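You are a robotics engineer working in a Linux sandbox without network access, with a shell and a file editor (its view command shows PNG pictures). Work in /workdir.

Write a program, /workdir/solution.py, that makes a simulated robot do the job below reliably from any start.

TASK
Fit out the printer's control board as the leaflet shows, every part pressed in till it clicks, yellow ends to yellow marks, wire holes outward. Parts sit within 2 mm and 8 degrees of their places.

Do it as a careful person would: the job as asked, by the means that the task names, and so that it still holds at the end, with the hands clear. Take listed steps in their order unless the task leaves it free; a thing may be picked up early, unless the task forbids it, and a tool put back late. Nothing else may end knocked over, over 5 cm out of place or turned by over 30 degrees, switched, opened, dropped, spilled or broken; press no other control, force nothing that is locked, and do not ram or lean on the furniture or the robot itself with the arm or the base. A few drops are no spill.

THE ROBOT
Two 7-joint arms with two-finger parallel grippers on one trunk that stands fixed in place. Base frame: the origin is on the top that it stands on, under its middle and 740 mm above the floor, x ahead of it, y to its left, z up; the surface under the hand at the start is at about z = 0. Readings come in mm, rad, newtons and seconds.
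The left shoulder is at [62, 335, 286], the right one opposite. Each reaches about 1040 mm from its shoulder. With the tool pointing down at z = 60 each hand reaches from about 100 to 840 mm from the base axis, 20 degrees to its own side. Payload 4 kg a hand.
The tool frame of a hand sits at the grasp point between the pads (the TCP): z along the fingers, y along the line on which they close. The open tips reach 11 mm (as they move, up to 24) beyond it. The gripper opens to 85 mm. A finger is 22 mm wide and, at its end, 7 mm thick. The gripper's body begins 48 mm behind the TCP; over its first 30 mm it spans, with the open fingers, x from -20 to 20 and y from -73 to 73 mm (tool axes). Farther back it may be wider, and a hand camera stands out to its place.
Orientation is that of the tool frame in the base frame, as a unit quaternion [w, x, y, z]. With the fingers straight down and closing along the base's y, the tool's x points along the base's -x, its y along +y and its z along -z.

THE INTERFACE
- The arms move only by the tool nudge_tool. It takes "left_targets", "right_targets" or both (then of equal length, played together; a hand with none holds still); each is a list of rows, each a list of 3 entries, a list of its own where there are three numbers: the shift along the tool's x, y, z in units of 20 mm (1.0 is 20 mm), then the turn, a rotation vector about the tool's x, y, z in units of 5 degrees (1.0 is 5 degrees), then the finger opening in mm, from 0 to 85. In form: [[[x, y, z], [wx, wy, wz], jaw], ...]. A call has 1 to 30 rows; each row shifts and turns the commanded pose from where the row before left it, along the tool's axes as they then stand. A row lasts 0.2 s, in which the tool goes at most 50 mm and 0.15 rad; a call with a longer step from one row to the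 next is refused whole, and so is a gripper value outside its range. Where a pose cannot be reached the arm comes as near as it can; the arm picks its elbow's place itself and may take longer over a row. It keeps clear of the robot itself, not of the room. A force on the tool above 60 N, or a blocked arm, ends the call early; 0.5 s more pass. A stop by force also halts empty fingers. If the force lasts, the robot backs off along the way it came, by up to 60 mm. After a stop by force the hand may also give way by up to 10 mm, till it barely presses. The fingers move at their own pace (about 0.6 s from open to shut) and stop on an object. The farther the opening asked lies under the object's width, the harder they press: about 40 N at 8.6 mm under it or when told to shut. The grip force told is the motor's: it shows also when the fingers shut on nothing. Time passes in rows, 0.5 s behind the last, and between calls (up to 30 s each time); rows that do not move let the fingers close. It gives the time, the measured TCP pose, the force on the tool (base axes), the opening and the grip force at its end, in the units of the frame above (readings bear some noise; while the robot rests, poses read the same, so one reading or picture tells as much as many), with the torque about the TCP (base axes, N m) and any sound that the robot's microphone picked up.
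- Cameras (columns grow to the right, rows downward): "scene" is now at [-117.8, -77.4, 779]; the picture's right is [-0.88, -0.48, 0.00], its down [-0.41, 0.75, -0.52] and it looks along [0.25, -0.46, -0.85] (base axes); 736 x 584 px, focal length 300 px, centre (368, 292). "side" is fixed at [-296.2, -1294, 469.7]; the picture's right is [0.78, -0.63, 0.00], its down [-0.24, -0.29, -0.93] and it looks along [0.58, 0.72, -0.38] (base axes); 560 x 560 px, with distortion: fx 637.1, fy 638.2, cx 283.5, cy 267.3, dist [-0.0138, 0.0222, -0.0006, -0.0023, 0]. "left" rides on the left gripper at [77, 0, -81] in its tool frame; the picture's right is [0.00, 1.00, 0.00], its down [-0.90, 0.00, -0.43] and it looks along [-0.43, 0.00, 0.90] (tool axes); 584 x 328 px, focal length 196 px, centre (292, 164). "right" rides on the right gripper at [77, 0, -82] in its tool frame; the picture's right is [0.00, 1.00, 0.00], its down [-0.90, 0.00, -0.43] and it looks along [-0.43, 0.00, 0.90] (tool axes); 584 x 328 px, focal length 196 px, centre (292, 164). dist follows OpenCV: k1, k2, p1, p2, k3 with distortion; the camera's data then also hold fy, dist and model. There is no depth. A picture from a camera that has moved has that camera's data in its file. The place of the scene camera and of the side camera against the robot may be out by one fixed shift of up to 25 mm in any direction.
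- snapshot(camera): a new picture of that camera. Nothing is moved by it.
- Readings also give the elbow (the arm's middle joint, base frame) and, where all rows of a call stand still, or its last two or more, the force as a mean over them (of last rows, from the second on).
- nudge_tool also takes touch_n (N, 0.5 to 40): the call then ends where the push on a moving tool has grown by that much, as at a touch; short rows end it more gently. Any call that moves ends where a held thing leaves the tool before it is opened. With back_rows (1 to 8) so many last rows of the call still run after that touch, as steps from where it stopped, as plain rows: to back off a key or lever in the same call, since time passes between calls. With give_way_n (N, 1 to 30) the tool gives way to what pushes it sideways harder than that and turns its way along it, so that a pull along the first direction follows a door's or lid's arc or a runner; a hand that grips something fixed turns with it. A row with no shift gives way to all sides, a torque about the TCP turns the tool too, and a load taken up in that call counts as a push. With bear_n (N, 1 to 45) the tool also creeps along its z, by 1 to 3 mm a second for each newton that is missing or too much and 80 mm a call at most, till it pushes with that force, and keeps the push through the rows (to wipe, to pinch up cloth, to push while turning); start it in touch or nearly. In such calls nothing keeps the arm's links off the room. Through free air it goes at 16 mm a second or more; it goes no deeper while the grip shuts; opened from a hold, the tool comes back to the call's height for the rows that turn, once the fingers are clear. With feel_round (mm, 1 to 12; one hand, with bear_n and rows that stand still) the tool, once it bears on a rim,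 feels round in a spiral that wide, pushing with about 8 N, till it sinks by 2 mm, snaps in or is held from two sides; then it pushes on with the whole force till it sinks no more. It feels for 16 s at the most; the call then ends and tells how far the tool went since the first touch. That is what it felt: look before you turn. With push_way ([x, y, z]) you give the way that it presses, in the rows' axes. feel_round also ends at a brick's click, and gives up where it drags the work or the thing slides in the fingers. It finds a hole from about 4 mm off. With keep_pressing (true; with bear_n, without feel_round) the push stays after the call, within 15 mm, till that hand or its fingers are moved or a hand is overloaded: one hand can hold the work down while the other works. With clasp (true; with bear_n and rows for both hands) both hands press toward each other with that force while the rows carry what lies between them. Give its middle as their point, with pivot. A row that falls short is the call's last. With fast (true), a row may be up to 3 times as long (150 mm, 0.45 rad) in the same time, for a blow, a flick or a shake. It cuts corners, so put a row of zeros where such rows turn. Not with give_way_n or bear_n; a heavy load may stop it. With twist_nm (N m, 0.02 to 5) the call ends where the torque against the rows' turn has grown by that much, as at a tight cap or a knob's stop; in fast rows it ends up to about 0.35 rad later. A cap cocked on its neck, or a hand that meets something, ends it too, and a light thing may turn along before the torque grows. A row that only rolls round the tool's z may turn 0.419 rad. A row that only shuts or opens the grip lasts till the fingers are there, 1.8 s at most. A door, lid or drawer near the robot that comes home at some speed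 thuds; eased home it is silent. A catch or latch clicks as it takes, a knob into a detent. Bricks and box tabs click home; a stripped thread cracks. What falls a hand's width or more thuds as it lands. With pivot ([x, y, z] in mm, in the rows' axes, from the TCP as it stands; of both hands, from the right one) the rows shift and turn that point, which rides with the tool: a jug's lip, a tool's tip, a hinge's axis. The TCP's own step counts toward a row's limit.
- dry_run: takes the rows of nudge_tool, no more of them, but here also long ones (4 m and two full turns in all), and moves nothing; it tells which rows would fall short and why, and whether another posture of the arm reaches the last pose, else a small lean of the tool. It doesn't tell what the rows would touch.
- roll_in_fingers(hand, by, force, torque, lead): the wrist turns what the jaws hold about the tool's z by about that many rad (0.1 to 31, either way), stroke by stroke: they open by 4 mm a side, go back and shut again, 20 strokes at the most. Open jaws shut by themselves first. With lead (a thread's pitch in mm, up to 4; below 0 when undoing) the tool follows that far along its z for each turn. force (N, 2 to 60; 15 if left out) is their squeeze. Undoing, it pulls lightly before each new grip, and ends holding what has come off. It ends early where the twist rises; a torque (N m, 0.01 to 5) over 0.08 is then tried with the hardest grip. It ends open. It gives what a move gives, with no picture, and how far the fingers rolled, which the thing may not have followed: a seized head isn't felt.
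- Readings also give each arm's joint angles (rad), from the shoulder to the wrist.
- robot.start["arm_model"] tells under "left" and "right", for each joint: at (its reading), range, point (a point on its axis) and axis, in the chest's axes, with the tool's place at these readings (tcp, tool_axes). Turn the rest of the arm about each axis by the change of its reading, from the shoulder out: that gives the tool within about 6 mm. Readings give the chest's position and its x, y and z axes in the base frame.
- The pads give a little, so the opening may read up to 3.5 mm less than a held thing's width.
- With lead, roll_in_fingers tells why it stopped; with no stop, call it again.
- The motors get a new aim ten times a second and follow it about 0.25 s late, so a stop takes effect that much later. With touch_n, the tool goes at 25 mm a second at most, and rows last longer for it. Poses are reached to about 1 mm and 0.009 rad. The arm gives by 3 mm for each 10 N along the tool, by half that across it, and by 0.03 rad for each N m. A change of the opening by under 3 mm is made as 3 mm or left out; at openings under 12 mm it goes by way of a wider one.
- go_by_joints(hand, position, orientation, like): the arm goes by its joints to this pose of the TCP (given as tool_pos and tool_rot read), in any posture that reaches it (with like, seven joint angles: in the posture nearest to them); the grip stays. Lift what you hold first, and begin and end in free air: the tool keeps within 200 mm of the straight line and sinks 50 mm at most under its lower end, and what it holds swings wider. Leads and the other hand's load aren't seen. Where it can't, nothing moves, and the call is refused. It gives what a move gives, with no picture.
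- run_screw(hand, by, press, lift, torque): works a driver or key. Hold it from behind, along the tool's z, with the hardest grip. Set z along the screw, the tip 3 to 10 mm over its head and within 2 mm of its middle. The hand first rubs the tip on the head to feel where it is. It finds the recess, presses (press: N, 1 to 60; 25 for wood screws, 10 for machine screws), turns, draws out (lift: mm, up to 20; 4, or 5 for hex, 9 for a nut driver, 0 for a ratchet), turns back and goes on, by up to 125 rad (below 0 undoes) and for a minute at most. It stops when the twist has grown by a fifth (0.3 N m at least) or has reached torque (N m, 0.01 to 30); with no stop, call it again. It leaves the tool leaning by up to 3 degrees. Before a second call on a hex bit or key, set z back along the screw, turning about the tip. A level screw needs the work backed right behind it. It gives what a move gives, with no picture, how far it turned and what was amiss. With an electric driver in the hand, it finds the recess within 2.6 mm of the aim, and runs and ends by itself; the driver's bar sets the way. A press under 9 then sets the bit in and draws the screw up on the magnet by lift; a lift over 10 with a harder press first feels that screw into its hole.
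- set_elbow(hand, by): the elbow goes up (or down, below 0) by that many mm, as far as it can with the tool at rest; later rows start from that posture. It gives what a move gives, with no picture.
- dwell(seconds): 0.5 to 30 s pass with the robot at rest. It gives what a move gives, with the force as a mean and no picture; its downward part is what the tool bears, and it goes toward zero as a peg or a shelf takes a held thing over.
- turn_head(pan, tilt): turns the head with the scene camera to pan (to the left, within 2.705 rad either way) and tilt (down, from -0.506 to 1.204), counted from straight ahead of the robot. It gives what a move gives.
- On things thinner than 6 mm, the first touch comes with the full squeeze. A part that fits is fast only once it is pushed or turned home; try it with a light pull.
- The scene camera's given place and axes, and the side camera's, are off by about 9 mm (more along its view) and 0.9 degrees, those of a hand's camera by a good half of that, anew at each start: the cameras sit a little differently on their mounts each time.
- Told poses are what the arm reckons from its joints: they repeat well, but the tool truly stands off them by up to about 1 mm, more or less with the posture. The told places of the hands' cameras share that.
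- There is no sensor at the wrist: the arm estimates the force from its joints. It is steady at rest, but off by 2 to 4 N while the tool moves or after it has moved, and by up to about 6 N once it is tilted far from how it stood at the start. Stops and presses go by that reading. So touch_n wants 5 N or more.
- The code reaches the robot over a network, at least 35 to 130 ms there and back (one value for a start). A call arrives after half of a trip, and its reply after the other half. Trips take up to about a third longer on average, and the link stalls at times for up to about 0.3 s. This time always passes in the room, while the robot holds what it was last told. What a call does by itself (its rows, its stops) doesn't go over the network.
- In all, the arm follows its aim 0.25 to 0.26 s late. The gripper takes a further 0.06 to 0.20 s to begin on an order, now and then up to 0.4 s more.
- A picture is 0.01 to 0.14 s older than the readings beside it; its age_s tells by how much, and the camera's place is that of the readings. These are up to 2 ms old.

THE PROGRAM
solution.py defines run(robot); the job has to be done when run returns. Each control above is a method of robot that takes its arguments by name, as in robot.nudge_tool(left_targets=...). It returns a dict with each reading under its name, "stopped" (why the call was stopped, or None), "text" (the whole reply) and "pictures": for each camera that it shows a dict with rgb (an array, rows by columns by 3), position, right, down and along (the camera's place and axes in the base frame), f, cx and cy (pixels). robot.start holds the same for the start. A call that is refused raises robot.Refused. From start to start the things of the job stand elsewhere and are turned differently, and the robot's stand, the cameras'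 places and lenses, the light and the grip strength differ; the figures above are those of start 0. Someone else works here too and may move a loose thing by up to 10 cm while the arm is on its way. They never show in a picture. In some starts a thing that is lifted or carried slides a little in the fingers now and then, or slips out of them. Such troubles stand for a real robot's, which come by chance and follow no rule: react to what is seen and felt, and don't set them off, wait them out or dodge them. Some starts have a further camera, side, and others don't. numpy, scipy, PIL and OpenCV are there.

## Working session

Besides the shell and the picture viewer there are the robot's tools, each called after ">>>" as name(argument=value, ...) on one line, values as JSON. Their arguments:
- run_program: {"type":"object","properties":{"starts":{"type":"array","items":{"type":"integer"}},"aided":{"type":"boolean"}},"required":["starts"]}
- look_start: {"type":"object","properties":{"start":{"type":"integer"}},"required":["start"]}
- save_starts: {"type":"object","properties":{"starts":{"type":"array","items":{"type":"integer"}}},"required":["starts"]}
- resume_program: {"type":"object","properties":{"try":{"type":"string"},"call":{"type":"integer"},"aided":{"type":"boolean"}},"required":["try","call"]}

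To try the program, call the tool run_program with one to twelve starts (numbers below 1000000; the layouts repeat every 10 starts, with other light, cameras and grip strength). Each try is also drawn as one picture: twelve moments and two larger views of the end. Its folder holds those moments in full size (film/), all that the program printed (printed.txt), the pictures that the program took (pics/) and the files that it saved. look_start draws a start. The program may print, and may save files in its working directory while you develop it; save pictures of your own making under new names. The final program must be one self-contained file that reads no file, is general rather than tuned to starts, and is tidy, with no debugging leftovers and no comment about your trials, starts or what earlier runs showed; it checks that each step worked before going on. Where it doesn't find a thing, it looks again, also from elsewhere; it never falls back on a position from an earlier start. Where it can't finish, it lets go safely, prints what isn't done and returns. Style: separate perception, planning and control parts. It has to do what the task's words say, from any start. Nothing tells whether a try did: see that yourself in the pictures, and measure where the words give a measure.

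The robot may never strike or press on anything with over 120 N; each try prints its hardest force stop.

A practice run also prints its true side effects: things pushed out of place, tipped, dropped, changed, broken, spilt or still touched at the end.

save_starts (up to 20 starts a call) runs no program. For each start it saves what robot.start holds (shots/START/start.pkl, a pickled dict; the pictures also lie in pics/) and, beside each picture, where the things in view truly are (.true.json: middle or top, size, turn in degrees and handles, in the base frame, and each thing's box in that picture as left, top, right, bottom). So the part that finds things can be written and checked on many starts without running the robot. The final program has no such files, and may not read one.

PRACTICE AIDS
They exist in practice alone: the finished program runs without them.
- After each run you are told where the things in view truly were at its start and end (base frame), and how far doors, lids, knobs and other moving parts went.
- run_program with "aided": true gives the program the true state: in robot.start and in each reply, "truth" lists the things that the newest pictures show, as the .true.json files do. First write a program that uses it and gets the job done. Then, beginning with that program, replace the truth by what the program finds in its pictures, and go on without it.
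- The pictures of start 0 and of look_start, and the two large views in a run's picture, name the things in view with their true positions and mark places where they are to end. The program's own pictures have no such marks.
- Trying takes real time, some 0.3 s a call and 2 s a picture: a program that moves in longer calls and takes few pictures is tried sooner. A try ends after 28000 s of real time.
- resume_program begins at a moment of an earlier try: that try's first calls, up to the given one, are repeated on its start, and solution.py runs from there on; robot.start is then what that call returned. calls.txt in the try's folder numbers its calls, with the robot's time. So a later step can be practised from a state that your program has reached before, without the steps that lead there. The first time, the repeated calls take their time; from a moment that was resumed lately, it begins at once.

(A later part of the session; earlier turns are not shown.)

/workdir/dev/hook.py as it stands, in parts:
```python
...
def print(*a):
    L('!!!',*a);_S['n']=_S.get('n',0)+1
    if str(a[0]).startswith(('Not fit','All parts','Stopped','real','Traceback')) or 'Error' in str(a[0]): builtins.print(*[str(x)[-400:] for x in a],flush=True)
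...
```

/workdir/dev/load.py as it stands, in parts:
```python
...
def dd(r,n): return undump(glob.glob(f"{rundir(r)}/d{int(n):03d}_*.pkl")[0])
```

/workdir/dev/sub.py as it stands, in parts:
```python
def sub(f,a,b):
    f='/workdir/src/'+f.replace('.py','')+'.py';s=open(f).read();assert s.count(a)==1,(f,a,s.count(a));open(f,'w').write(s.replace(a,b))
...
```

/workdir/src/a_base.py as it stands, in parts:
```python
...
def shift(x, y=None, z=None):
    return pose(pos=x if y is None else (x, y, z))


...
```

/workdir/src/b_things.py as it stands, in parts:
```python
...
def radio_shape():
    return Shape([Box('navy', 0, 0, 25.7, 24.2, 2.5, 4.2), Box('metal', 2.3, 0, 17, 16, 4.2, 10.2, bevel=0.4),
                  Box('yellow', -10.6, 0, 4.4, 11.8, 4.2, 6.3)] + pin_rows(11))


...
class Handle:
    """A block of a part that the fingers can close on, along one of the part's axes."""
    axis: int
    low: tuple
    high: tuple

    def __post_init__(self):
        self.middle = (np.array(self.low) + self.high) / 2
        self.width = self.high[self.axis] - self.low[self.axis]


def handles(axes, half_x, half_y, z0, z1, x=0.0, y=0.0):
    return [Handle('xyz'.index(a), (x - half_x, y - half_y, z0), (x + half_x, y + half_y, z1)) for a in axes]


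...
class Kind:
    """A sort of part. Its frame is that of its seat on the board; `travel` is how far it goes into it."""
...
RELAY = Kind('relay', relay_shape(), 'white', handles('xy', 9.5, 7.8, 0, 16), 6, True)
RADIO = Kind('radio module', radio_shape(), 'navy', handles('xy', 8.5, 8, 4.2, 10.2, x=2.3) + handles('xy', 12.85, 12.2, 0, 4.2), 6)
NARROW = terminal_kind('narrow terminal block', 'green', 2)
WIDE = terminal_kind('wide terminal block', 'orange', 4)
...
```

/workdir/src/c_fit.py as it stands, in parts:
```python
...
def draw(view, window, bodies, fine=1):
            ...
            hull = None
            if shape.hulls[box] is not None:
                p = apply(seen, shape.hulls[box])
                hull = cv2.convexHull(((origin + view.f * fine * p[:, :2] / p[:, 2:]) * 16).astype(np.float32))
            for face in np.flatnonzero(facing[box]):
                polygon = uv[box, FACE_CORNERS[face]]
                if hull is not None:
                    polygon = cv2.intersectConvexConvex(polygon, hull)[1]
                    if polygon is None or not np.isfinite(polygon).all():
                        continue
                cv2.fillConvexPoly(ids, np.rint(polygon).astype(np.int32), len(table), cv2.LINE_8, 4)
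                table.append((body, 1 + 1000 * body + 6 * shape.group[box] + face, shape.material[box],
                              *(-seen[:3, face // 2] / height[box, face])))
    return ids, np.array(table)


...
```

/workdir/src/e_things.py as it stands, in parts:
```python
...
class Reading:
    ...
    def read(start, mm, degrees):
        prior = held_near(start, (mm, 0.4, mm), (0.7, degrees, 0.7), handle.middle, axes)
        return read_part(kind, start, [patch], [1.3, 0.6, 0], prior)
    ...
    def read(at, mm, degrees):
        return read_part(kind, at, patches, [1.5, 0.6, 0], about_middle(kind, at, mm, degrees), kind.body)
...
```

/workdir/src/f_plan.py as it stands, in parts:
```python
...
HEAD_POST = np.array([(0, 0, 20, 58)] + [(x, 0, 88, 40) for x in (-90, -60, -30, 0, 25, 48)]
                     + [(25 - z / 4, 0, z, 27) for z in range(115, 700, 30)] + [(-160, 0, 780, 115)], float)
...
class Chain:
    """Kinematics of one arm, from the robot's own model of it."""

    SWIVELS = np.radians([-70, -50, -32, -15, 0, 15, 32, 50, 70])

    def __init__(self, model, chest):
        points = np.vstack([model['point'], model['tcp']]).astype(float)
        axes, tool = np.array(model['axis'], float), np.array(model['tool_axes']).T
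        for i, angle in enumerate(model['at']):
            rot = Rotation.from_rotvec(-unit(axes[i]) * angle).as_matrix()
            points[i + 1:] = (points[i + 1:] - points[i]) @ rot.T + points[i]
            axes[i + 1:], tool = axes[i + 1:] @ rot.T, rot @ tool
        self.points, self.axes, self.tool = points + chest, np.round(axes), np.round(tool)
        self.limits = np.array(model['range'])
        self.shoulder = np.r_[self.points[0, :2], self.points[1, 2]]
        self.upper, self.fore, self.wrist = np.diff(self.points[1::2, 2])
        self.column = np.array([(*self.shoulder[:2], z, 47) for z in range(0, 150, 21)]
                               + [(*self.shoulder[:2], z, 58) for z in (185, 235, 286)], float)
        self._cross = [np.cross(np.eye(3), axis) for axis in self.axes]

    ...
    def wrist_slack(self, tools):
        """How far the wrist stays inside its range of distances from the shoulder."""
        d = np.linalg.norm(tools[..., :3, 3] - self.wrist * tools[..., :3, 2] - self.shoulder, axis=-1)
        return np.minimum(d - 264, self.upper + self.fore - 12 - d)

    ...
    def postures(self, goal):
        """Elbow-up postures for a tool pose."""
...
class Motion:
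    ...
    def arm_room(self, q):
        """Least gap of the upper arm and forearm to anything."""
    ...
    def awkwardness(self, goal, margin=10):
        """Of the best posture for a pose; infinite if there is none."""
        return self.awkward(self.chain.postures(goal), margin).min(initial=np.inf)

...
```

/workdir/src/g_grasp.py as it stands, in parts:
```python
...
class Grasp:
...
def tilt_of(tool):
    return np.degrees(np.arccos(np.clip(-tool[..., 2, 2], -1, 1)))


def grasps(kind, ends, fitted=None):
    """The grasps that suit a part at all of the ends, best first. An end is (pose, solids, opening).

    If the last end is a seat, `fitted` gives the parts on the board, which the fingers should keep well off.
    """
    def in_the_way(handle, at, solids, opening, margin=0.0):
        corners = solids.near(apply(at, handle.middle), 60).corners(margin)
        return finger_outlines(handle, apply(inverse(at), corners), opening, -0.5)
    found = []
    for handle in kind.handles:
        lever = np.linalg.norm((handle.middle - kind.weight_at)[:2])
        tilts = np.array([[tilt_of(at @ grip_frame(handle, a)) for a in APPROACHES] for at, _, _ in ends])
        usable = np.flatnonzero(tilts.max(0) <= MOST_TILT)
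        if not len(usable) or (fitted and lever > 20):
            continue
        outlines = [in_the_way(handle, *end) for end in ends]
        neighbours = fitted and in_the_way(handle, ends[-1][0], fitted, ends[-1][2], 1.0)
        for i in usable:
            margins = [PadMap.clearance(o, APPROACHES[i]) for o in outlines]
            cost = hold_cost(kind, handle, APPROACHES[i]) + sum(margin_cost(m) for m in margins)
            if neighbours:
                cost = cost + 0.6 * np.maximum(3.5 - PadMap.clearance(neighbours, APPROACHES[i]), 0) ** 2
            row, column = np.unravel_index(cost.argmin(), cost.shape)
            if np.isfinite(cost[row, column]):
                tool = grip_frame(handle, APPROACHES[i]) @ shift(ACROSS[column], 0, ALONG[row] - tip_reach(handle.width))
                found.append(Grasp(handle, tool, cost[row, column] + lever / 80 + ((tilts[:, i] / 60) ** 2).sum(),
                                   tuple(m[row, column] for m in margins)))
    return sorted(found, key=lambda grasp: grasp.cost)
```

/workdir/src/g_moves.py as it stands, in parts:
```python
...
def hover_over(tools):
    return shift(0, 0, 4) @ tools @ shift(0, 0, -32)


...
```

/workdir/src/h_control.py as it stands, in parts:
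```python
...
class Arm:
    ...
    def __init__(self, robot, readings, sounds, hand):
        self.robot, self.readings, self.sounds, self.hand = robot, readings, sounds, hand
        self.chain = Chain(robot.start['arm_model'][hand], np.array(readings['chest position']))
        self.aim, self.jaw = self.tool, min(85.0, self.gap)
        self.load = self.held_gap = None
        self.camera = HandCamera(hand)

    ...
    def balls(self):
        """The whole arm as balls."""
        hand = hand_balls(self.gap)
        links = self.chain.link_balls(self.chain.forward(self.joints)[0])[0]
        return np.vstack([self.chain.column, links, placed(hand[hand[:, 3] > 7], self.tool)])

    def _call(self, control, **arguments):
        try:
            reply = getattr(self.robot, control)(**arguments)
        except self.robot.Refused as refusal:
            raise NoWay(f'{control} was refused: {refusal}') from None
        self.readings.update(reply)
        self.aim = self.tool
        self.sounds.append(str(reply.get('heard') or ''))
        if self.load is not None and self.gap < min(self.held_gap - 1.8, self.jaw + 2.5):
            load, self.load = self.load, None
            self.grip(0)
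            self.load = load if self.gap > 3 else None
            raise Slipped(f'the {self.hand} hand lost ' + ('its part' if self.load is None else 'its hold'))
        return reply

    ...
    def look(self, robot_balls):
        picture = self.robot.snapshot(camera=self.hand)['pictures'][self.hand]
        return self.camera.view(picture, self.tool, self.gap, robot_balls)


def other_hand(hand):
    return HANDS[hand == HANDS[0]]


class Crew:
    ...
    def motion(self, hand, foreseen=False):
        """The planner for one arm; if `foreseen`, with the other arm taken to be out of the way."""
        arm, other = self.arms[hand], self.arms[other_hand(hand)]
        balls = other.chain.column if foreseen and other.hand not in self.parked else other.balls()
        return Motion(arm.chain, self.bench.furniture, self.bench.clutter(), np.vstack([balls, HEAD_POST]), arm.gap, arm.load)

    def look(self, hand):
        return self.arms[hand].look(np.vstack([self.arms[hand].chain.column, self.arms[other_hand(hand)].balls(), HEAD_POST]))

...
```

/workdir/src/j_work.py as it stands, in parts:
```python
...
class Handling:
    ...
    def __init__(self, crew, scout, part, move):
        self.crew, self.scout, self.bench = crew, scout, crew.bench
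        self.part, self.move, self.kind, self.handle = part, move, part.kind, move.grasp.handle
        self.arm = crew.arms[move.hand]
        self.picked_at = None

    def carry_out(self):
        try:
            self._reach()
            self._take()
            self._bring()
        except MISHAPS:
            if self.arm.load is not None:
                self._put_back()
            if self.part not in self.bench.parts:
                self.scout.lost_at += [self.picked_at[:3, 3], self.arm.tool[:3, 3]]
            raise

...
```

```bash
cd /workdir && cat src/g_moves.py
```

```text
# ======================================================================================
# Planning: moves that take a part from where it lies to its seat
# ======================================================================================

PICK_OPENING, NARROW_OPENING, RELEASE_OPENING = 6.0, 2.5, 2.5
EXTRA_MOVE = 3.0
YAWS = np.array([turn(EZ, a) for a in range(0, 360, 15)])


@dataclass(eq=False)
class Part:
    """A part on the bench. Till it is read from near by it has no kind: it is the blob seen from `distance`.

    It is `checked` once it has been looked at for its own sake where it is now, and `sure` if that left no doubt.
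    """
    pose: np.ndarray = None
    size: np.ndarray = None
    likeness: dict = None
    distance: float = np.inf
    kind: Kind = None
    seat: Seat = None
    checked: bool = False
    sure: bool = False
    failures: list = field(default_factory=list)

    def take(self, blob):
        self.pose, self.size, self.kind, self.distance = blob.pose, blob.size, None, blob.distance
        self.likeness = {kind: blob.likeness(kind) for kind in KINDS}
        return self

    def forget(self):
        """Keeps only that something lies here."""
        if self.kind:
            (x, y), size, angle = cv2.minAreaRect(self.hull[:, :2].astype(np.float32))
            z = 9 if self.centre[2] < BOARD_HEIGHT else self.centre[2]
            self.pose, self.size = shift(x, y, z) @ turn(EZ, angle + 90 * (size[0] > size[1])), np.sort(size)
            self.likeness = {kind: float(kind is self.kind) for kind in KINDS}
        self.kind, self.seat, self.distance, self.checked, self.sure = None, None, np.inf, False, False

    @property
    def name(self):
        return self.kind.name if self.kind else 'unread part'

    @property
    def hull(self):
        if self.kind:
            return apply(self.pose, self.kind.hull)
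        return apply(self.pose, np.where(CORNER_BITS, np.r_[self.size / 2, 3], np.r_[-self.size / 2, -9]))

    @property
    def bulk(self):
        """Points spread through the part's body; of an unread part through its lowest layer."""
        low, high = self.kind.body.outline[[0, -1]] if self.kind else (np.r_[-self.size / 2.5, -9], np.r_[self.size / 2.5, -3])
        return apply(self.pose, low + (high - low) * np.array(list(itertools.product(np.arange(0.1, 1, 0.2), repeat=3))))

    @property
    def centre(self):
        return apply(self.pose, self.kind.middle) if self.kind else self.pose[:3, 3]

    @property
    def long(self):
        return self.kind is BRIDGE if self.kind else self.size[1] > LONGEST_SMALL_PART

    def fills_place_of(self, other):
        """Whether another entry can only be this part once more."""
        if self.long and other.long:
            return np.linalg.norm(self.centre - other.centre) < 90
        return not other.long and self.solids().clearance(np.r_[other.centre, 0] - [(0, 0, 0, 0), (0, 0, 5, 0)]).min() < 0

    def solids(self):
        if self.kind is None:
            half = self.size / 2 + 3
            return Solids.block((*-half, -9), (*half, 31 if self.long else 15), self.pose)
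        if self.seat or self.long:
            return Solids.of(self.kind.body, self.pose)
        return Solids.block(self.kind.shape.outline[0] - 0.7, self.kind.shape.outline[-1] + 0.7, self.pose)


@dataclass
class Bench:
    """All that is known of the bench: tall furniture, the board, the holders, the parts and bare spots."""
    furniture: Solids
    board: np.ndarray = None
    holders: list = field(default_factory=list)
    parts: list = field(default_factory=list)
    spots: np.ndarray = None

    def loose(self):
        return [part for part in self.parts if not part.seat]

    def seated(self):
        return [part for part in self.parts if part.seat]

    def is_filled(self, seat):
        return any(part.seat is seat for part in self.parts)

    def clutter(self, without=None):
        groups = [part.solids() for part in self.parts if part is not without] + [Solids.of(HOLDER, at) for at in self.holders]
        if self.board is not None:
            groups += [Solids.of(PLATE, self.board), Solids.of(BOARD, self.board)]
        return Solids(item for solids in groups for item in solids.items)

    def board_shape(self, without=None):
        return board_with(tuple(part.seat for part in self.seated() if part is not without))

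    def backdrops(self, kind):
        """Grounds to show a held part against, as (points, what to keep off): the pink holders for a pale part, else bare top."""
        top = np.c_[self.spots, np.zeros(len(self.spots))], self.clutter() + self.furniture
        if not kind.pale or not self.holders:
            return [top]
        points = np.vstack([apply(at, [(0, y, HOLDER.high[0, 2]) for y in (-30, 0, 30)]) for at in self.holders])
        return [(points, replace(self, holders=[]).clutter()), top]

    def holder_round(self, part):
        """The holder in whose slots a part sticks, if any."""
        points = np.c_[part.hull, np.zeros(len(part.hull))]
        return next((at for at in self.holders if part.kind and Solids.of(HOLDER, at).clearance(points).min() < -2.5), None)

    def beside_board(self, point, distance):
        return bool(Solids.of(PLATE, self.board).clearance(np.r_[point[:2], 2, 0], 999)[()] < distance)

    def scenery(self, part):
        """What has to be drawn behind a part that lies on the board or close to it."""
        return [(PLATE, self.board), (self.board_shape(part), self.board)] * self.beside_board(part.centre, 100 if part.long else 30)


@dataclass
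class Move:
    """One pick and place: the part goes from `start` to `end`, into the seat if one is given."""
    hand: str
    grasp: Grasp
    start: np.ndarray
    end: np.ndarray
    cost: float
    seat: Seat = None
    opening: float = PICK_OPENING
    rough: bool = False


def bench_top(at):
    """The top near a pose. The finger tips may come closer to it than to other things."""
    return Solids.block((-160, -160, -30), (160, 160, -1.1), shift(at[0, 3], at[1, 3], 0))


def hover_over(tools):
    return shift(0, 0, 4) @ tools @ shift(0, 0, -32)


def way_up(part, clutter):
    """Shifts, one after the other, that lift a lying part without catching it under something."""
    points = np.vstack([part.hull, part.solids().corners().reshape(-1, 3)]) if part.long else part.hull
    near = clutter.near(part.centre, np.linalg.norm(points - part.centre, axis=1).max() + 45)

    def depth(aside):
        way = np.vstack([np.linspace((0, 0, 0), aside, 12), aside + np.arange(1, 35)[:, None] * EZ])
        return np.maximum(0.6 - near.clearance(np.c_[points, np.zeros(len(points))] + np.c_[way, np.zeros(len(way))][:, None]).min(1), 0).sum()
    sides = [np.zeros(3)] + [turn(EZ, a)[:3, 0] * mm + (0, 0, 1.5) for mm in (5, 10, 16) for a in range(0, 360, 45)]
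    aside = min(sides, key=lambda side: depth(side) + 0.3 * np.linalg.norm(side))
    return [aside] * bool(aside.any()) + [45 * EZ]


def steadying_poses(motion, holder, point):
    """Tool poses in which shut fingers hold a holder down, as near to a point of it as the other arm allows."""
    leans = np.array([(a, lean, b) for a in range(0, 360, 30) for lean in (15, 35, 55) for b in range(0, 360, 90)])
    turns = np.array([turn(EZ, a) @ turn(EY, lean) @ tool_pointing(b, 0) for a, lean, b in leans])
    tips = placed(finger_balls(0), turns)
    turns[:, :3, 3] = -tips[np.arange(len(tips)), tips[..., 2].argmin(1), :3]
    rated, side = [], np.sign(apply(inverse(holder), point)[0])
    for spot in apply(holder, [(side * x, y, HOLDER.high[0, 2]) for x in (5, 22) for y in range(-66, 67, 22)]):
        tools = shift(spot) @ turns
        gaps = ball_gaps(placed(motion.hand, tools), motion.other)
        costs = np.linalg.norm(spot - point) / 15 + leans[:, 1] / 25 + np.maximum(50 - gaps, 0) / 6
        fits = (gaps > 20) & (motion.hand_room(shift(0, 0, 25) @ tools, low=True) > 15) & (motion.chain.wrist_slack(tools) > 15)
        rated += zip(costs[fits], tools[fits])
    rated = [(cost + motion.awkwardness(tool, 15), tool) for cost, tool in sorted(rated, key=lambda way: way[0])[:300]]
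    return [tool for cost, tool in sorted(rated, key=lambda way: way[0]) if np.isfinite(cost)]


def has_room(tool, gap, clutter, margin=0.0):
    """Whether the hand fits at a pose, and on its way back from there."""
    tools = np.array([blend(tool, hover_over(tool), share) for share in (0, 0.2, 0.4)])
    return bool(clutter.clearance(placed(hand_balls(gap), tools)).min() > margin)


def release_opening(tool, width, clutter):
    """How far each finger may open in a seat."""
    return next((opening for opening in (6.0, 5.0, 4.0) if has_room(tool, width + 2 * opening, clutter, 1.8)), RELEASE_OPENING)


def body_balls(gap):
    balls = hand_balls(gap)
    return balls[balls[:, 3] > 0]


def clears_top(tool, gap):
    balls = placed(body_balls(gap), tool)
    return (balls[:, 2] - balls[:, 3]).min() > 3


def both_ways(found):
    return [grasp for one in found for grasp in (one, one.flipped())]


@functools.lru_cache(maxsize=None)
def turnovers(kind, first, second):
    """Grasps that take a part from one of its rests to another, on the open bench."""
    rests = kind.steady_rests[first], kind.steady_rests[second]
    found = grasps(kind, [(rest, bench_top(rest), PICK_OPENING) for rest in rests])
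    return [g for g in both_ways(found) if all(clears_top(rest @ g.tool, g.handle.width + 12) for rest in rests)]


class Planner:
    """Judges holds on one part, and spots for it."""

    def __init__(self, bench, motions, hand_costs, part):
        self.bench, self.motions, self.hand_costs = bench, motions, hand_costs
        self.part, self.kind, self.clutter = part, part.kind, bench.clutter(without=part)
        self.holder = bench.holder_round(part)
        self.posts = np.vstack([HEAD_POST] + [motion.chain.column for motion in motions.values()])

    def strain(self, hand, tools, gap, least=7.0):
        """For tool poses, a cost that grows as the hand gets cramped; infinite where it doesn't fit."""
        motion, out = self.motions[hand], np.full(len(tools), np.inf)
        slack = np.minimum(motion.chain.wrist_slack(tools), motion.chain.wrist_slack(hover_over(tools)))
        keep = np.flatnonzero(slack > 0)
        if len(keep):
            body = body_balls(gap)
            balls = np.concatenate([placed(body, tools[keep]), placed(body[body[:, 3] > 10], hover_over(tools[keep]))], 1)
            low = np.minimum(self.clutter.clearance(balls, 12).min(1), (balls[..., 2] - balls[..., 3]).min(1))
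            tall = np.minimum(self.bench.furniture.clearance(balls).min(1), ball_gaps(balls, motion.other))
            tall = np.minimum(tall, ball_gaps(balls, motion.chain.column))
            cost = sum(np.maximum(1 - room / ample, 0) ** 2 for room, ample in ((low, 8), (tall, 35), (slack[keep], 30)))
            out[keep] = np.where((low > 1.5) & (tall > least), 2 * cost, np.inf)
        return out

    def effort(self, hand, tool):
        """A cost for the arm's posture at a grasp and over it; infinite where it has none."""
        there = self.motions[hand].awkwardness(tool)
        return there if np.isinf(there) else (there + self.motions[hand].awkwardness(hover_over(tool))) / 3

    def _own_cost(self, hand, grasp):
        """A grasp's cost, raised where one like it has failed on this part."""
        like = [move for move in self.part.failures if move and move.hand == hand and apart(move.grasp.tool, grasp.tool)[1] < 14]
        return grasp.cost + self.hand_costs[hand] + 1.5 * len(like) + (0 if self.holder is None else self._pull_cost(hand, grasp))

    def _pull_cost(self, hand, grasp):
        """A part is pulled out of a holder upright, by the ends of its base, with room left for the other hand on the holder."""
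        tool, inward = self.part.pose @ grasp.tool, unit((self.holder[:3, 3] - self.part.centre) * (1, 1, 0))
        bulk = apply(tool, [(0, 0, -150), CAMERA_MOUNT[:3, 3]]) - self.part.centre
        by_base = grasp.handle.axis == 0 and grasp.handle.low[2] == 0
        across = inward @ self.motions[hand].chain.shoulder > 0
        return 4 + (bulk @ inward).max() / 15 + tilt_of(tool) / 3 + 30 * (not by_base) + 6 * across

    def _spots(self):
        """Bare points with room round them, from the board outward."""
        spots = np.c_[self.bench.spots, np.zeros((len(self.bench.spots), 2))]
        room = (self.clutter + self.bench.furniture).clearance(spots + (0, 0, 8, 0), 150)
        spots = spots[(room > (30 if self.part.long else 40)) & (ball_gaps(spots[:, None], self.posts) > 55), :3]
        return spots[np.argsort(np.linalg.norm(spots - self.bench.board[:3, 3], axis=1))]

    def _places(self, hand, grasp, rest, balls):
        """Poses on the open bench at which a hand can let go of the part, and their costs. `rest` is one over the origin."""
        spots = self._spots[self.motions[hand].chain.in_range(self._spots)]
        if not len(spots):
            return np.zeros((0, 4, 4)), np.zeros(0)
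        poses = np.concatenate([shift(spot) @ YAWS @ rest for spot in spots[np.unique(np.geomspace(1, len(spots), 36).astype(int) - 1)]])
        balls = placed(balls, poses)
        room = np.minimum((self.clutter + self.bench.furniture).clearance(balls).min(1), ball_gaps(balls, self.posts) - 10)
        cost = np.where(room > 14, np.linalg.norm(poses[:, :2, 3] - self.bench.board[:2, 3], axis=1) / 500, np.inf)
        cost += self.strain(hand, poses @ grasp.tool, grasp.handle.width + 2 * PICK_OPENING)
        return poses[np.isfinite(cost)], cost[np.isfinite(cost)]


class ShiftPlanner(Planner):
    """Finds a rough hold on a small part that offers no clean grasp, or is hard to read, and an open spot to take it to."""

    HOLDS = np.array(list(itertools.product(range(-70, 71, 10), (-12, 0, 12), (-10, -5, 0, 5, 10), (1.5, 4, 8))))
    TOOLS = np.array([tool_pointing(0, lean) @ turn(EX, roll) @ shift(across, 0, deep) for lean, roll, across, deep in HOLDS])
    COSTS = (HOLDS[:, 0] / 50) ** 2 + np.abs(HOLDS[:, 1]) / 8 + np.abs(HOLDS[:, 2]) / 20

    def _holds(self, opening, least):
        """Rated (cost, hand, grasp) with the fingers round the part, closing in any level direction."""
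        part, rated, bulk = self.part, [], self.part.bulk
        middle = bulk.mean(0)
        near = self.clutter.near(middle, 120)
        for yaw in YAWS:
            extent = (part.hull - middle) @ yaw[:3, 1]
            width = np.ptp(extent)
            tools = shift(middle) @ yaw @ shift(0, extent.min() + width / 2, 0) @ self.TOOLS @ shift(0, 0, -tip_reach(0.7 * width))
            tips = np.vstack([finger_balls(0.7 * width), finger_balls(width + 2 * opening)])
            tools[:, 2, 3] += np.maximum(0.8 - placed(tips, tools)[..., 2].min(1), 0)
            between = (bulk - tools[:, None, :3, 3]) @ tools[:, :3, :3]
            covered = ((np.abs(between[..., 0]) < PAD_WIDTH / 2) & (between[..., 2] < tip_reach(0.7 * width))).mean(1)
            costs = np.where(covered > 0.13, self.COSTS + width / 10 + 4 * (1 - covered) ** 2, np.inf)
            keep = np.flatnonzero(np.isfinite(costs))
            if len(keep):
                balls = np.concatenate([placed(finger_balls(gap), tools[keep]) for gap in (width + 2 * opening, 0.85 * width)]
                                       + [placed(finger_balls(width + 2 * opening), hover_over(tools[keep]) @ shift(0, 0, 20))], 1)
                costs[keep] += margin_cost(near.clearance(balls, 4).min(1))
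            for hand in HANDS:
                total = costs.copy()
                total[np.isfinite(costs)] += self.strain(hand, tools[np.isfinite(costs)], width + 2 * opening, least)
                found = [Grasp(Handle(1, (0, 0, 0), (0, width, 0)), inverse(part.pose) @ tools[i], total[i])
                         for i in np.argsort(total)[:16:3] if np.isfinite(total[i])]
                rated += [(self._own_cost(hand, grasp), hand, grasp) for grasp in found]
        return sorted(rated, key=lambda hold: hold[0])

    def next_move(self):
        part, best = self.part, None
        rest = shift(-part.centre[0], -part.centre[1], -part.hull[:, 2].min()) @ part.pose
        for opening, least in ((PICK_OPENING, 7), (NARROW_OPENING, 7), (NARROW_OPENING, 1)):
            for cost, hand, grasp in self._holds(opening, least):
                if best and cost > best.cost - 1.5:
                    break
                cost += self.effort(hand, part.pose @ grasp.tool)
                if np.isinf(cost):
                    continue
                lifted = shift(0, 0, max(0, 1 - placed(finger_balls(0.7 * grasp.handle.width), rest @ grasp.tool)[:, 2].min())) @ rest
                poses, costs = self._places(hand, grasp, lifted, np.array([(*apply(inverse(part.pose), part.centre), 18)]))
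                for i in np.argsort(costs)[:6]:
                    total = cost + costs[i] + self.effort(hand, poses[i] @ grasp.tool)
                    if total < (best.cost if best else np.inf):
                        best = Move(hand, grasp, part.pose, poses[i], total, None, opening, True)
            if best:
                break
        return best


class MovePlanner(Planner):
    """Finds the next move of a part that has been read: into its seat, or to a spot where it can be taken better."""

    def __init__(self, bench, motions, hand_costs, part, seat):
        super().__init__(bench, motions, hand_costs, part)
        self.seat, self.goals = seat, [bench.board @ seat.pose @ turn(EZ, a) for a in (0, 180)[:1 + self.kind.reversible]]
        self.fitted = Solids(item for other in bench.seated() for item in other.solids().items)

    def _rate(self, hand, found, at, opening):
        tools = np.array([at @ grasp.tool for grasp in found]).reshape(-1, 4, 4)
        widths = np.array([grasp.handle.width for grasp in found])
        costs = np.zeros(len(found))
        for width in set(widths):
            costs[widths == width] = self.strain(hand, tools[widths == width], width + 2 * opening)
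        return costs

    def _options(self, found, ends, hand, count):
        """A hand's best few (cost, grasp) that fit at all the ends (pose, opening)."""
        costs = np.array([self._own_cost(hand, grasp) for grasp in found]) + sum(self._rate(hand, found, *end) for end in ends)
        best = []
        for i in np.argsort(costs):
            if np.isinf(costs[i]) or len(best) == count and costs[i] > best[-1][0] - 0.3:
                break
            cost = costs[i] + sum(self.effort(hand, at @ found[i].tool) for at, _ in ends)
            if np.isfinite(cost):
                best = sorted(best + [(cost, found[i])], key=lambda option: option[0])[:count]
        return best

    def _here(self, opening):
        return self.part.pose, self.clutter + bench_top(self.part.pose), opening

    def _seating(self, start, goal):
        """The grasps that take the part from a start (pose, solids, opening) into the seat."""
        return both_ways(grasps(self.kind, [start, (goal, self.clutter, RELEASE_OPENING)], self.fitted))

    def _stretch(self, hand):
        """A cost for pressing the part in with an arm that is stretched far, and so gives much."""
        return max(np.linalg.norm((self.goals[0][:3, 3] - self.motions[hand].chain.shoulder)[:2]) - 750, 0) / 40

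    def _direct(self, opening):
        moves = []
        for goal in self.goals:
            found = self._seating(self._here(opening), goal)
            for hand in HANDS:
                for cost, grasp in self._options(found, [(self.part.pose, opening), (goal, RELEASE_OPENING)], hand, 1):
                    moves.append(Move(hand, grasp, self.part.pose, goal, cost + self._stretch(hand), self.seat, opening))
        return min(moves, key=lambda move: move.cost, default=None)

    def _onward(self):
        """For each steady rest the best ways on from it: (cost to the end, hand, grasp)."""
        rests = self.kind.steady_rests
        ways = [[] for _ in rests]
        for rest, out in zip(rests, ways):
            for goal in self.goals:
                found = self._seating((rest, bench_top(rest), PICK_OPENING), goal)
                found = [g for g in found if clears_top(rest @ g.tool, g.handle.width + 12)]
                out += [(cost + self._stretch(hand), hand, grasp) for hand in HANDS
                        for cost, grasp in self._options(found, [(goal, RELEASE_OPENING)], hand, 3)]
        finish = [min(out, key=lambda way: way[0], default=None) for out in ways]
        for first, second in itertools.product(range(len(rests)), repeat=2):
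            if finish[second]:
                cost, hand, _ = finish[second]
                ways[first] += [(cost + EXTRA_MOVE + g.cost, hand, g) for g in turnovers(self.kind, first, second)[:3]]
        return [sorted(out, key=lambda way: way[0])[:7] for out in ways]

    def _set_down(self, hand, grasp, rest, ways):
        """The best (cost, pose) for laying the part down so that one of the ways on can follow."""
        poses, cost = self._places(hand, grasp, rest, self.kind.balls())
        if not len(poses):
            return None
        best = None
        for onward, next_hand, next_grasp in ways:
            if best and onward + cost.min() > best[0] - 0.2:
                break
            total = cost + onward + sum(self.strain(next_hand, turned @ next_grasp.tool, next_grasp.handle.width + 12) / 2
                                        for turned in (poses @ shift(-3, -3, 0), poses @ shift(3, 3, 0)))
            for i in np.argsort(total)[:10]:
                least = best[0] - 0.1 if best else np.inf
                if total[i] < least:
                    total[i] += self.effort(hand, poses[i] @ grasp.tool) + self.effort(next_hand, poses[i] @ next_grasp.tool)
                if total[i] < least:
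                    best = total[i], poses[i]
        return best

    def _staged(self, opening, to_beat):
        firsts, best = [], None
        for rest, ways in zip(self.kind.steady_rests, self._onward):
            if ways and EXTRA_MOVE + ways[0][0] < to_beat:
                found = both_ways(grasps(self.kind, [self._here(opening), (rest, bench_top(rest), PICK_OPENING)]))
                found = [g for g in found if clears_top(rest @ g.tool, g.handle.width + 12)]
                for hand in HANDS:
                    firsts += [(EXTRA_MOVE + cost, hand, grasp, rest, ways)
                               for cost, grasp in self._options(found, [(self.part.pose, opening)], hand, 2)]
        for cost, hand, grasp, rest, ways in sorted(firsts, key=lambda first: first[0] + first[4][0][0]):
            if cost + ways[0][0] > (best.cost - 0.6 if best else to_beat):
                break
            place = self._set_down(hand, grasp, rest, ways)
            if place and cost + place[0] < (best.cost if best else to_beat):
                best = Move(hand, grasp, self.part.pose, place[1], cost + place[0], None, opening)
        return best

    def move_aside(self):
        """A move that takes the part out of another's way."""
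        return self._staged(PICK_OPENING, np.inf) or self._staged(NARROW_OPENING, np.inf)

    def next_move(self):
        """A part that doesn't lie flat on the bench is laid down there first, where its pose can be read finely."""
        flat = resting(self.kind, self.part.pose, [0.0, HOLDER.high[0, 2]], 2) is not None
        for opening in (PICK_OPENING, NARROW_OPENING):
            direct = self._direct(opening)
            if direct and not flat:
                direct.cost += 2 * EXTRA_MOVE
            if direct and direct.cost < EXTRA_MOVE + 1:
                return direct
            move = self._staged(opening, direct.cost if direct else np.inf) or direct
            if move:
                return move
        return None
```

```bash
cd /workdir && cat > dev/t_way2.py <<'E'
from load import *
m,tool,q,goal=dd('33.55',36)
print(goal[:3,3],tilt_of(goal),m.chain.wrist_slack(goal))
for dz in (-30,-15,0,15):
    g=shift(0,0,dz)@goal
    P=m.chain.postures(g);print(dz,len(P),m.chain.wrist_slack(g),m.arm_room(P).round(0) if len(P) else '',m.awkwardness(g), m.awkwardness(hover_over(g)))
E
dev/py dev/t_way2.py; grep -n "MOVE" runs/033_start55/log.txt | sed -n 1,12p | cut -c1-200; cat src/g_views.py
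```

```text
[ 209.73 -529.7    89.12] 69.38696804456058 -4.786688168399053
-30 15 6.829248633031 [40. 40. 40. 40. 40. 20.  1. 40. 40. 40. 40. 40. 40. 20.  1.] 2.0593657103150704 1.7860522766852567
-15 13 0.6601811246252964 [40. 40. 40. 40. 22.  0. 40. 40. 40. 40. 40. 22.  0.] 2.252594830878267 1.7957484533634611
0 0 -4.786688168399053  inf 1.9291603171902745
15 0 -9.46499142849899  inf 2.037857437079624
72: MOVE d005_plan X stepper driver [ 88.2 -97.7   7.1] right h2 tilt 40>60 cost 8.4 [2.2 2.2] [ 308. -332.] 3.1s pad [-1.8 -0.  26.3]
100: MOVE d010_plan X stepper driver [ 307.6 -330.9   11. ] right h1 tilt 16>16 cost 1.0 [4. 4.] SEAT 0.4s pad [ 0.2  0.  22.9]
159: MOVE d016_plan Y stepper driver [  38.8 -776.6   10.8] right h2 tilt 36>44 cost 8.7 [3.7 2.2] [  48.8 -642.7] 2.0s pad [-4.2  0.  21.5]
185: MOVE d021_plan Y stepper driver [  43.4 -644.1    7.3] right h0 tilt 64>36 cost 3.1 [2.4 4. ] SEAT 0.1s pad [-4.2 -0.  26.5]
243: MOVE d027_plan Z1 stepper driver [  62.3 -580.5   10.7] right h3 tilt 32>50 cost 11.3 [4.  2.7] [  63. -620.] 2.0s pad [-3.  -0.  20.5]
270: MOVE d032_plan Z1 stepper driver [  67.7 -619.8    9.9] right h1 tilt 30>68 cost 6.1 [2.2 4. ] SEAT 1.0s pad [-5.4 -0.  26.9]
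324: MOVE d040_plan Z1 stepper driver [ 140.9 -420.9   15.2] left h0 tilt 16>16 cost 11.9 [1.9 3.4] [ 284.  -312.9] 1.4s pad [-9.8  0.  26.1]
372: MOVE d047_plan Z1 stepper driver [ 285.4 -306.5    7.3] right h0 tilt 64>36 cost 3.1 [2.4 4. ] SEAT 0.1s pad [-4.2 -0.  26.5]
459: MOVE d053_plan Z2 stepper driver [  67.2 -619.7    9.7] right h1 tilt 34>64 cost 5.2 [2. 4.] SEAT 0.9s pad [ 5.   0.  27.7]
532: MOVE d058_plan E extruder driver [ -12.9 -227.3    7.2] right h2 tilt 36>36 cost 12.5 [3.1 3.3] [  48.3 -598.5] 3.4s pad [ 6.2  0.  20.7]
578: MOVE d064_plan E extruder driver [  43.1 -595.6    7. ] right h0 tilt 64>36 cost 7.1 [2.4 4. ] [ 332. -524.] 1.5s pad [-4.6  0.  26.5]
605: MOVE d069_plan E extruder driver [ 331.7 -525.3   11. ] right h1 tilt 0>0 cost 0.6 [4. 4.] SEAT 0.4s pad [-0.2 -0.  21.3]


# ======================================================================================
# Planning: where to look from
# ======================================================================================

NEAR_RAYS = ((0, -0.3), (-0.7, -0.2), (0.7, -0.2), (0, -0.58), (0, 0.3))
WIDE_RAYS = ((0, -0.35),)


class Vantages:
    """Tool poses from which a hand's camera sees a point along one of its rays, from `depth` or farther."""

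    TURNS = np.array([tool_pointing(azimuth, lean) for azimuth in range(0, 360, 30) for lean in (-45, -25.5, 0, 20)])

    def __init__(self, motion, mount, blockers, target, depth, rays):
        self.motion, self.taken = motion, []
        cameras, hand = self.TURNS @ mount, placed(motion.hand, self.TURNS)
        hangs = cameras[:, 2, 3] - (hand[..., 2] - hand[..., 3]).min(1)
        tools, ways, depths = [], [], []
        for ray, lowest in itertools.product(rays, (40, 85, 150)):
            way = cameras[:, :3, :3] @ np.r_[ray, 1]
            far = np.maximum(depth + lowest - 40, (lowest + hangs - target[2]) / np.maximum(-way[:, 2], 0.1))
            tools.append(self.TURNS.copy())
            tools[-1][:, :3, 3] = target - far[:, None] * way - cameras[:, :3, 3]
            ways.append(way)
            depths.append(far)
        tools, ways, depths = np.concatenate(tools), np.concatenate(ways), np.concatenate(depths)
        lengths = np.linalg.norm(ways, axis=1)
        sights, lengths = ways / lengths[:, None], lengths * depths
        keep = (sights[:, 2] < -0.6) & (motion.chain.wrist_slack(tools) > 8)
        self.tools, self.sights, lengths, depths = tools[keep], sights[keep], lengths[keep], depths[keep]
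        self.costs = depths / 50
        if keep.any():
            room = motion.hand_room(self.tools, low=True)
            along = np.geomspace(16, lengths, 12).T[..., None]
            line = np.concatenate([target - along * self.sights[:, None], np.zeros_like(along)], -1)
            robot = ball_gaps(line, np.vstack([motion.chain.column, motion.other]))
            hidden = np.clip(1 - blockers.clearance(line).min(1) / 7, 0, 2) + 3 * np.clip(1 - robot / 15, 0, 2)
            self.costs += np.where(room > 12, 2 * np.maximum(1 - room / 30, 0), np.inf) + 1.5 * hidden

    def next(self, tool, by_turn=False, facing=None):
        """The next pose: near the present one, and unlike those taken in its line of sight or else in its turn.

        With `facing`, a line of sight along that axis is preferred.
        """
        if not len(self.tools):
            return None

        def degrees_from(other):
            return np.degrees(np.arccos(np.clip(((self.tools[:, :3, :3] * other[:3, :3]).sum((1, 2)) - 1) / 2, -1, 1)))
        turns, mm = degrees_from(tool), np.linalg.norm(self.tools[:, :3, 3] - tool[:3, 3], axis=1)
        costs = self.costs + turns / 120 + mm / 800
        if facing is not None:
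            costs -= 6 * np.minimum(np.abs(self.sights @ facing), 0.7)
        if self.taken and by_turn:
            costs -= 6 * np.minimum(np.min([degrees_from(self.tools[i]) for i in self.taken], axis=0) / 80, 1)
        elif self.taken:
            angles = np.degrees(np.arccos(np.clip(self.sights @ self.sights[self.taken].T, -1, 1))).min(1)
            costs += 0.7 * (turns > 45) - 4 * np.minimum(angles / 45, 1)
        least, best = np.inf, None
        for i in np.argsort(costs)[:120]:
            if costs[i] >= least - 0.2:
                break
            cost = costs[i] + self.motion.awkwardness(self.tools[i])
            least, best = min((least, best), (cost, i), key=lambda choice: choice[0])
            self.costs[i] += np.inf if np.isinf(cost) else 0
        if best is None:
            return None
        self.costs[best] = np.inf
        self.taken.append(best)
        return self.tools[best]


def showing_poses(motion, mount, tool, middle, backdrop):
    """Tool poses like the given one from which the camera has a backdrop behind the middle of a held part."""
    sight = tool[:3, :3] @ unit(middle - mount[:3, 3])
    spots, edges = backdrop
    spots = np.c_[spots, np.zeros(len(spots))]
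    room = np.minimum(edges.clearance(spots + (0, 0, 8, 0), 70), ball_gaps(spots[:, None], np.vstack([motion.chain.column, motion.other])))
    tools, costs = [], []
    for steep, yaw, height in itertools.product((58, 35), (0, -35, 35), (70, 105)):
        more = max(0, np.degrees(np.arccos(-sight[2])) - steep)
        turned = turn(EZ, yaw) @ turn(unit(np.cross(sight, -EZ) + 1e-9), more) @ pose(tool[:3, :3])
        ray = turned[:3, :3] @ unit(middle - mount[:3, 3])
        tools.append(np.tile(turned, (len(spots), 1, 1)))
        tools[-1][:, :3, 3] = spots[:, :3] + ray * (height - spots[:, 2:3]) / ray[2] - apply(turned, middle)
        costs.append(np.linalg.norm(tools[-1][:, :3, 3] - tool[:3, 3], axis=1) / 120 + (70 - room) / 10 + (more + abs(yaw) + height) / 40)
    tools = np.concatenate(tools)[np.argsort(np.concatenate(costs))[:400]]
    return (at for at in tools[motion.hand_room(tools, low=True) > 22] if motion.awkwardness(at) < 1.5)


def overhead_poses(motion, mount, tool, x, y, height):
    """Tool poses whose camera looks straight down on a strip across the bench, the handiest first."""
    tools = []
    for side, ahead, up in itertools.product((-1, 1), (0, 40, 80, -40), (0, 50)):
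        turned = tool_pointing(90 * side, -25.5)
        at = shift(np.array([x + ahead, y - side * height / 3, height + up]) - apply(turned, mount[:3, 3])) @ turned
        tools.append((abs(ahead) / 40 + up / 40 + apart(tool, at)[1] / 120, at))
    return (at for _, at in sorted(tools, key=lambda t: t[0])
            if motion.hand_room([at])[0] > 20 and motion.awkwardness(at, 20) < 2)
```

```bash
cd /workdir && cat > /tmp/e1.py <<'E'
exec(open('/workdir/dev/sub.py').read())
sub('c_fit',"if polygon is None or not np.isfinite(polygon).all():","if polygon is None or not np.abs(polygon).max() < np.abs(hull).max() + 16:")
sub('f_plan',"""        self._cross = [""","""        self.heel = np.array([(self.shoulder[0] - 36, self.shoulder[1] + y, z, 19) for y in (-23, 23) for z in range(0, 121, 15)])
        self._cross = [""")
sub('f_plan','''    """Kinematics of one arm, from the robot's own model of it."""''',
 '''    """Kinematics of one arm, from the robot's own model of it. It stands on a round column with a square heel."""''')
sub('h_control',"""        return self.arms[hand].look(np.vstack([self.arms[hand].chain.column, self.arms[other_hand(hand)].balls(), HEAD_POST]))""",
"""        arm, other = self.arms[hand], self.arms[other_hand(hand)]
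        return arm.look(np.vstack([arm.chain.column, arm.chain.heel, other.balls(), other.chain.heel, HEAD_POST]))""")
sub('b_things','''    """A block of a part that the fingers can close on, along one of the part's axes."""
    axis: int
    low: tuple
    high: tuple
''','''    """A block of a part that the fingers can close on, along one of the part's axes.

    It is `shallow` if it gives too little hold for pressing the part in.
    """
    axis: int
    low: tuple
    high: tuple
    shallow: bool = False
''')
sub('b_things',"""def handles(axes, half_x, half_y, z0, z1, x=0.0, y=0.0):
    return [Handle('xyz'.index(a), (x - half_x, y - half_y, z0), (x + half_x, y + half_y, z1)) for a in axes]""",
"""def handles(axes, half_x, half_y, z0, z1, x=0.0, y=0.0, shallow=False):
    return [Handle('xyz'.index(a), (x - half_x, y - half_y, z0), (x + half_x, y + half_y, z1), shallow) for a in axes]""")
sub('b_things',"""RADIO = Kind('radio module', radio_shape(), 'navy', handles('xy', 8.5, 8, 4.2, 10.2, x=2.3) + handles('xy', 12.85, 12.2, 0, 4.2), 6)""",
"""RADIO = Kind('radio module', radio_shape(), 'navy',
             handles('xy', 8.5, 8, 4.2, 10.2, x=2.3, shallow=True) + handles('xy', 12.85, 12.2, 0, 4.2), 6)""")
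sub('g_grasp',"""        outlines = [in_the_way(handle, *end) for end in ends]
""","""        flaws = lever / 80 + (6 if fitted and handle.shallow else 0)
        outlines = [in_the_way(handle, *end) for end in ends]
""")
sub('g_grasp',"cost[row, column] + lever / 80 + ","cost[row, column] + flaws + ")
sub('g_moves',"""def way_up(part, clutter):""","""def ways_in(tools):
    \"\"\"The poses that a hand passes when it takes or leaves a part: there, drawn back and lifted.\"\"\"
    return tools, hover_over(tools), shift(0, 0, 32) @ tools


def way_up(part, clutter):""")
sub('g_moves',"slack = np.minimum(motion.chain.wrist_slack(tools), motion.chain.wrist_slack(hover_over(tools)))","slack = np.min([motion.chain.wrist_slack(at) for at in ways_in(tools)], axis=0)")
sub('g_moves',"""        there = self.motions[hand].awkwardness(tool)
        return there if np.isinf(there) else (there + self.motions[hand].awkwardness(hover_over(tool))) / 3
""","""        cost = 0.0
        for at in ways_in(tool):
            cost += self.motions[hand].awkwardness(at) / 4.5 if np.isfinite(cost) else 0
        return cost
""")
sub('h_control',"        self.load = self.held_gap = None\n","        self.load = self.held_gap = self.slipped_at = None\n")
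sub('h_control',"""    def _call(self, control, **arguments):
        try:""","""    def _call(self, control, **arguments):
        start = self.tool
        try:""")
sub('h_control',"""            self.load = load if self.gap > 3 else None
""","""            self.load, self.slipped_at = load if self.gap > 3 else None, (start + self.tool)[:3, 3] / 2
""")
sub('j_work',"""        self.picked_at = None

""","""        self.picked_at = self.arm.slipped_at = None

""")
sub('j_work',"""                self.scout.lost_at += [self.picked_at[:3, 3], self.arm.tool[:3, 3]]
""","""                self.scout.lost_at.append(self.picked_at[:3, 3])
                self.scout.dropped += [(self.kind, at) for at in (self.arm.slipped_at, self.arm.tool[:3, 3]) if at is not None]
""")
E
python3 /tmp/e1.py; cat dev/sub.py; cat dev/extra_base.py
```

```text
def sub(f,a,b):
    f='/workdir/src/'+f.replace('.py','')+'.py';s=open(f).read();assert s.count(a)==1,(f,a,s.count(a));open(f,'w').write(s.replace(a,b))
def cut(f,a,b,new):
    f='/workdir/src/'+f.replace('.py','')+'.py';s=open(f).read();assert s.count(a)==1,(f,a,s.count(a));i=s.index(a);j=s.index(b,i+len(a)) if b else len(s);open(f,'w').write(s[:i]+new+s[j:])
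wrap(FineHandling,'_offset',lambda r,t,s,g:L('   depth',np.round(r[1],1),'at',untwist(inverse(g)@s.arm.tool@s.held)*DEG))
_rel=Handling._release
def _r(s,o,about=None):
    if about is not None: L('   final',untwist(inverse(about)@s.arm.tool@s.held)*DEG,'open',o)
    _rel(s,o,about)
Handling._release=_r
wrap(G,'way_up',lambda r,t,*a:len(r)>1 and L('   WAYUP',r[0],f'{t:.1f}s'))
def _sh(m,t,P):
    n=D('shift',(P.bench,P.motions,P.hand_costs,P.part,m))
    if m is None: return L(' MOVE rough none',n,P.part.name,P.part.centre,f'{t:.1f}s')
    L(' MOVE rough',n,P.part.name,P.part.centre,m.hand,f'tilt {tilt_of(m.start@m.grasp.tool):.0f} w {m.grasp.handle.width:.1f} cost {m.cost:.1f}',m.end[:2,3],f'{t:.1f}s',_truth(P.part.centre))
wrap(ShiftPlanner,'next_move',_sh)
LIMIT=3300
_nm=Job._next_move
def _n(s,seat):
    if time.time()-_T0>LIMIT: raise RuntimeError('time limit')
    if s.spent[seat]>13: s.spent[seat]=99
    try: _nm(s,seat)
    except (ValueError,cv2.error): print(traceback.format_exc()[-900:]);raise
Job._next_move=_n
_gj=Arm._go_by_joints
def _g(s,q):
    q0=s.joints;n=_S['calls'];r=_gj(s,q)
    if _S['calls']>n+1 or np.abs(s.joints-q).max()>0.45: L('    JOINTS',s.hand,'refused' if _S['calls']>n+1 else 'other',q0.round(2).tolist(),q.round(2).tolist(),s.joints.round(2).tolist(),s.gap)
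    return r
Arm._go_by_joints=_g
_he=Arm.hold_elbow_up
def _h(s,height):
    z=s.chain.forward(s.joints)[0][0,3,2];t=s.tool;_he(s,height);L(f'    ELBOW plan {height:.0f} was {z:.0f} now {s.chain.forward(s.joints)[0][0,3,2]:.0f} tool {apart(t,s.tool)[0]:.1f}')
Arm.hold_elbow_up=_h
```

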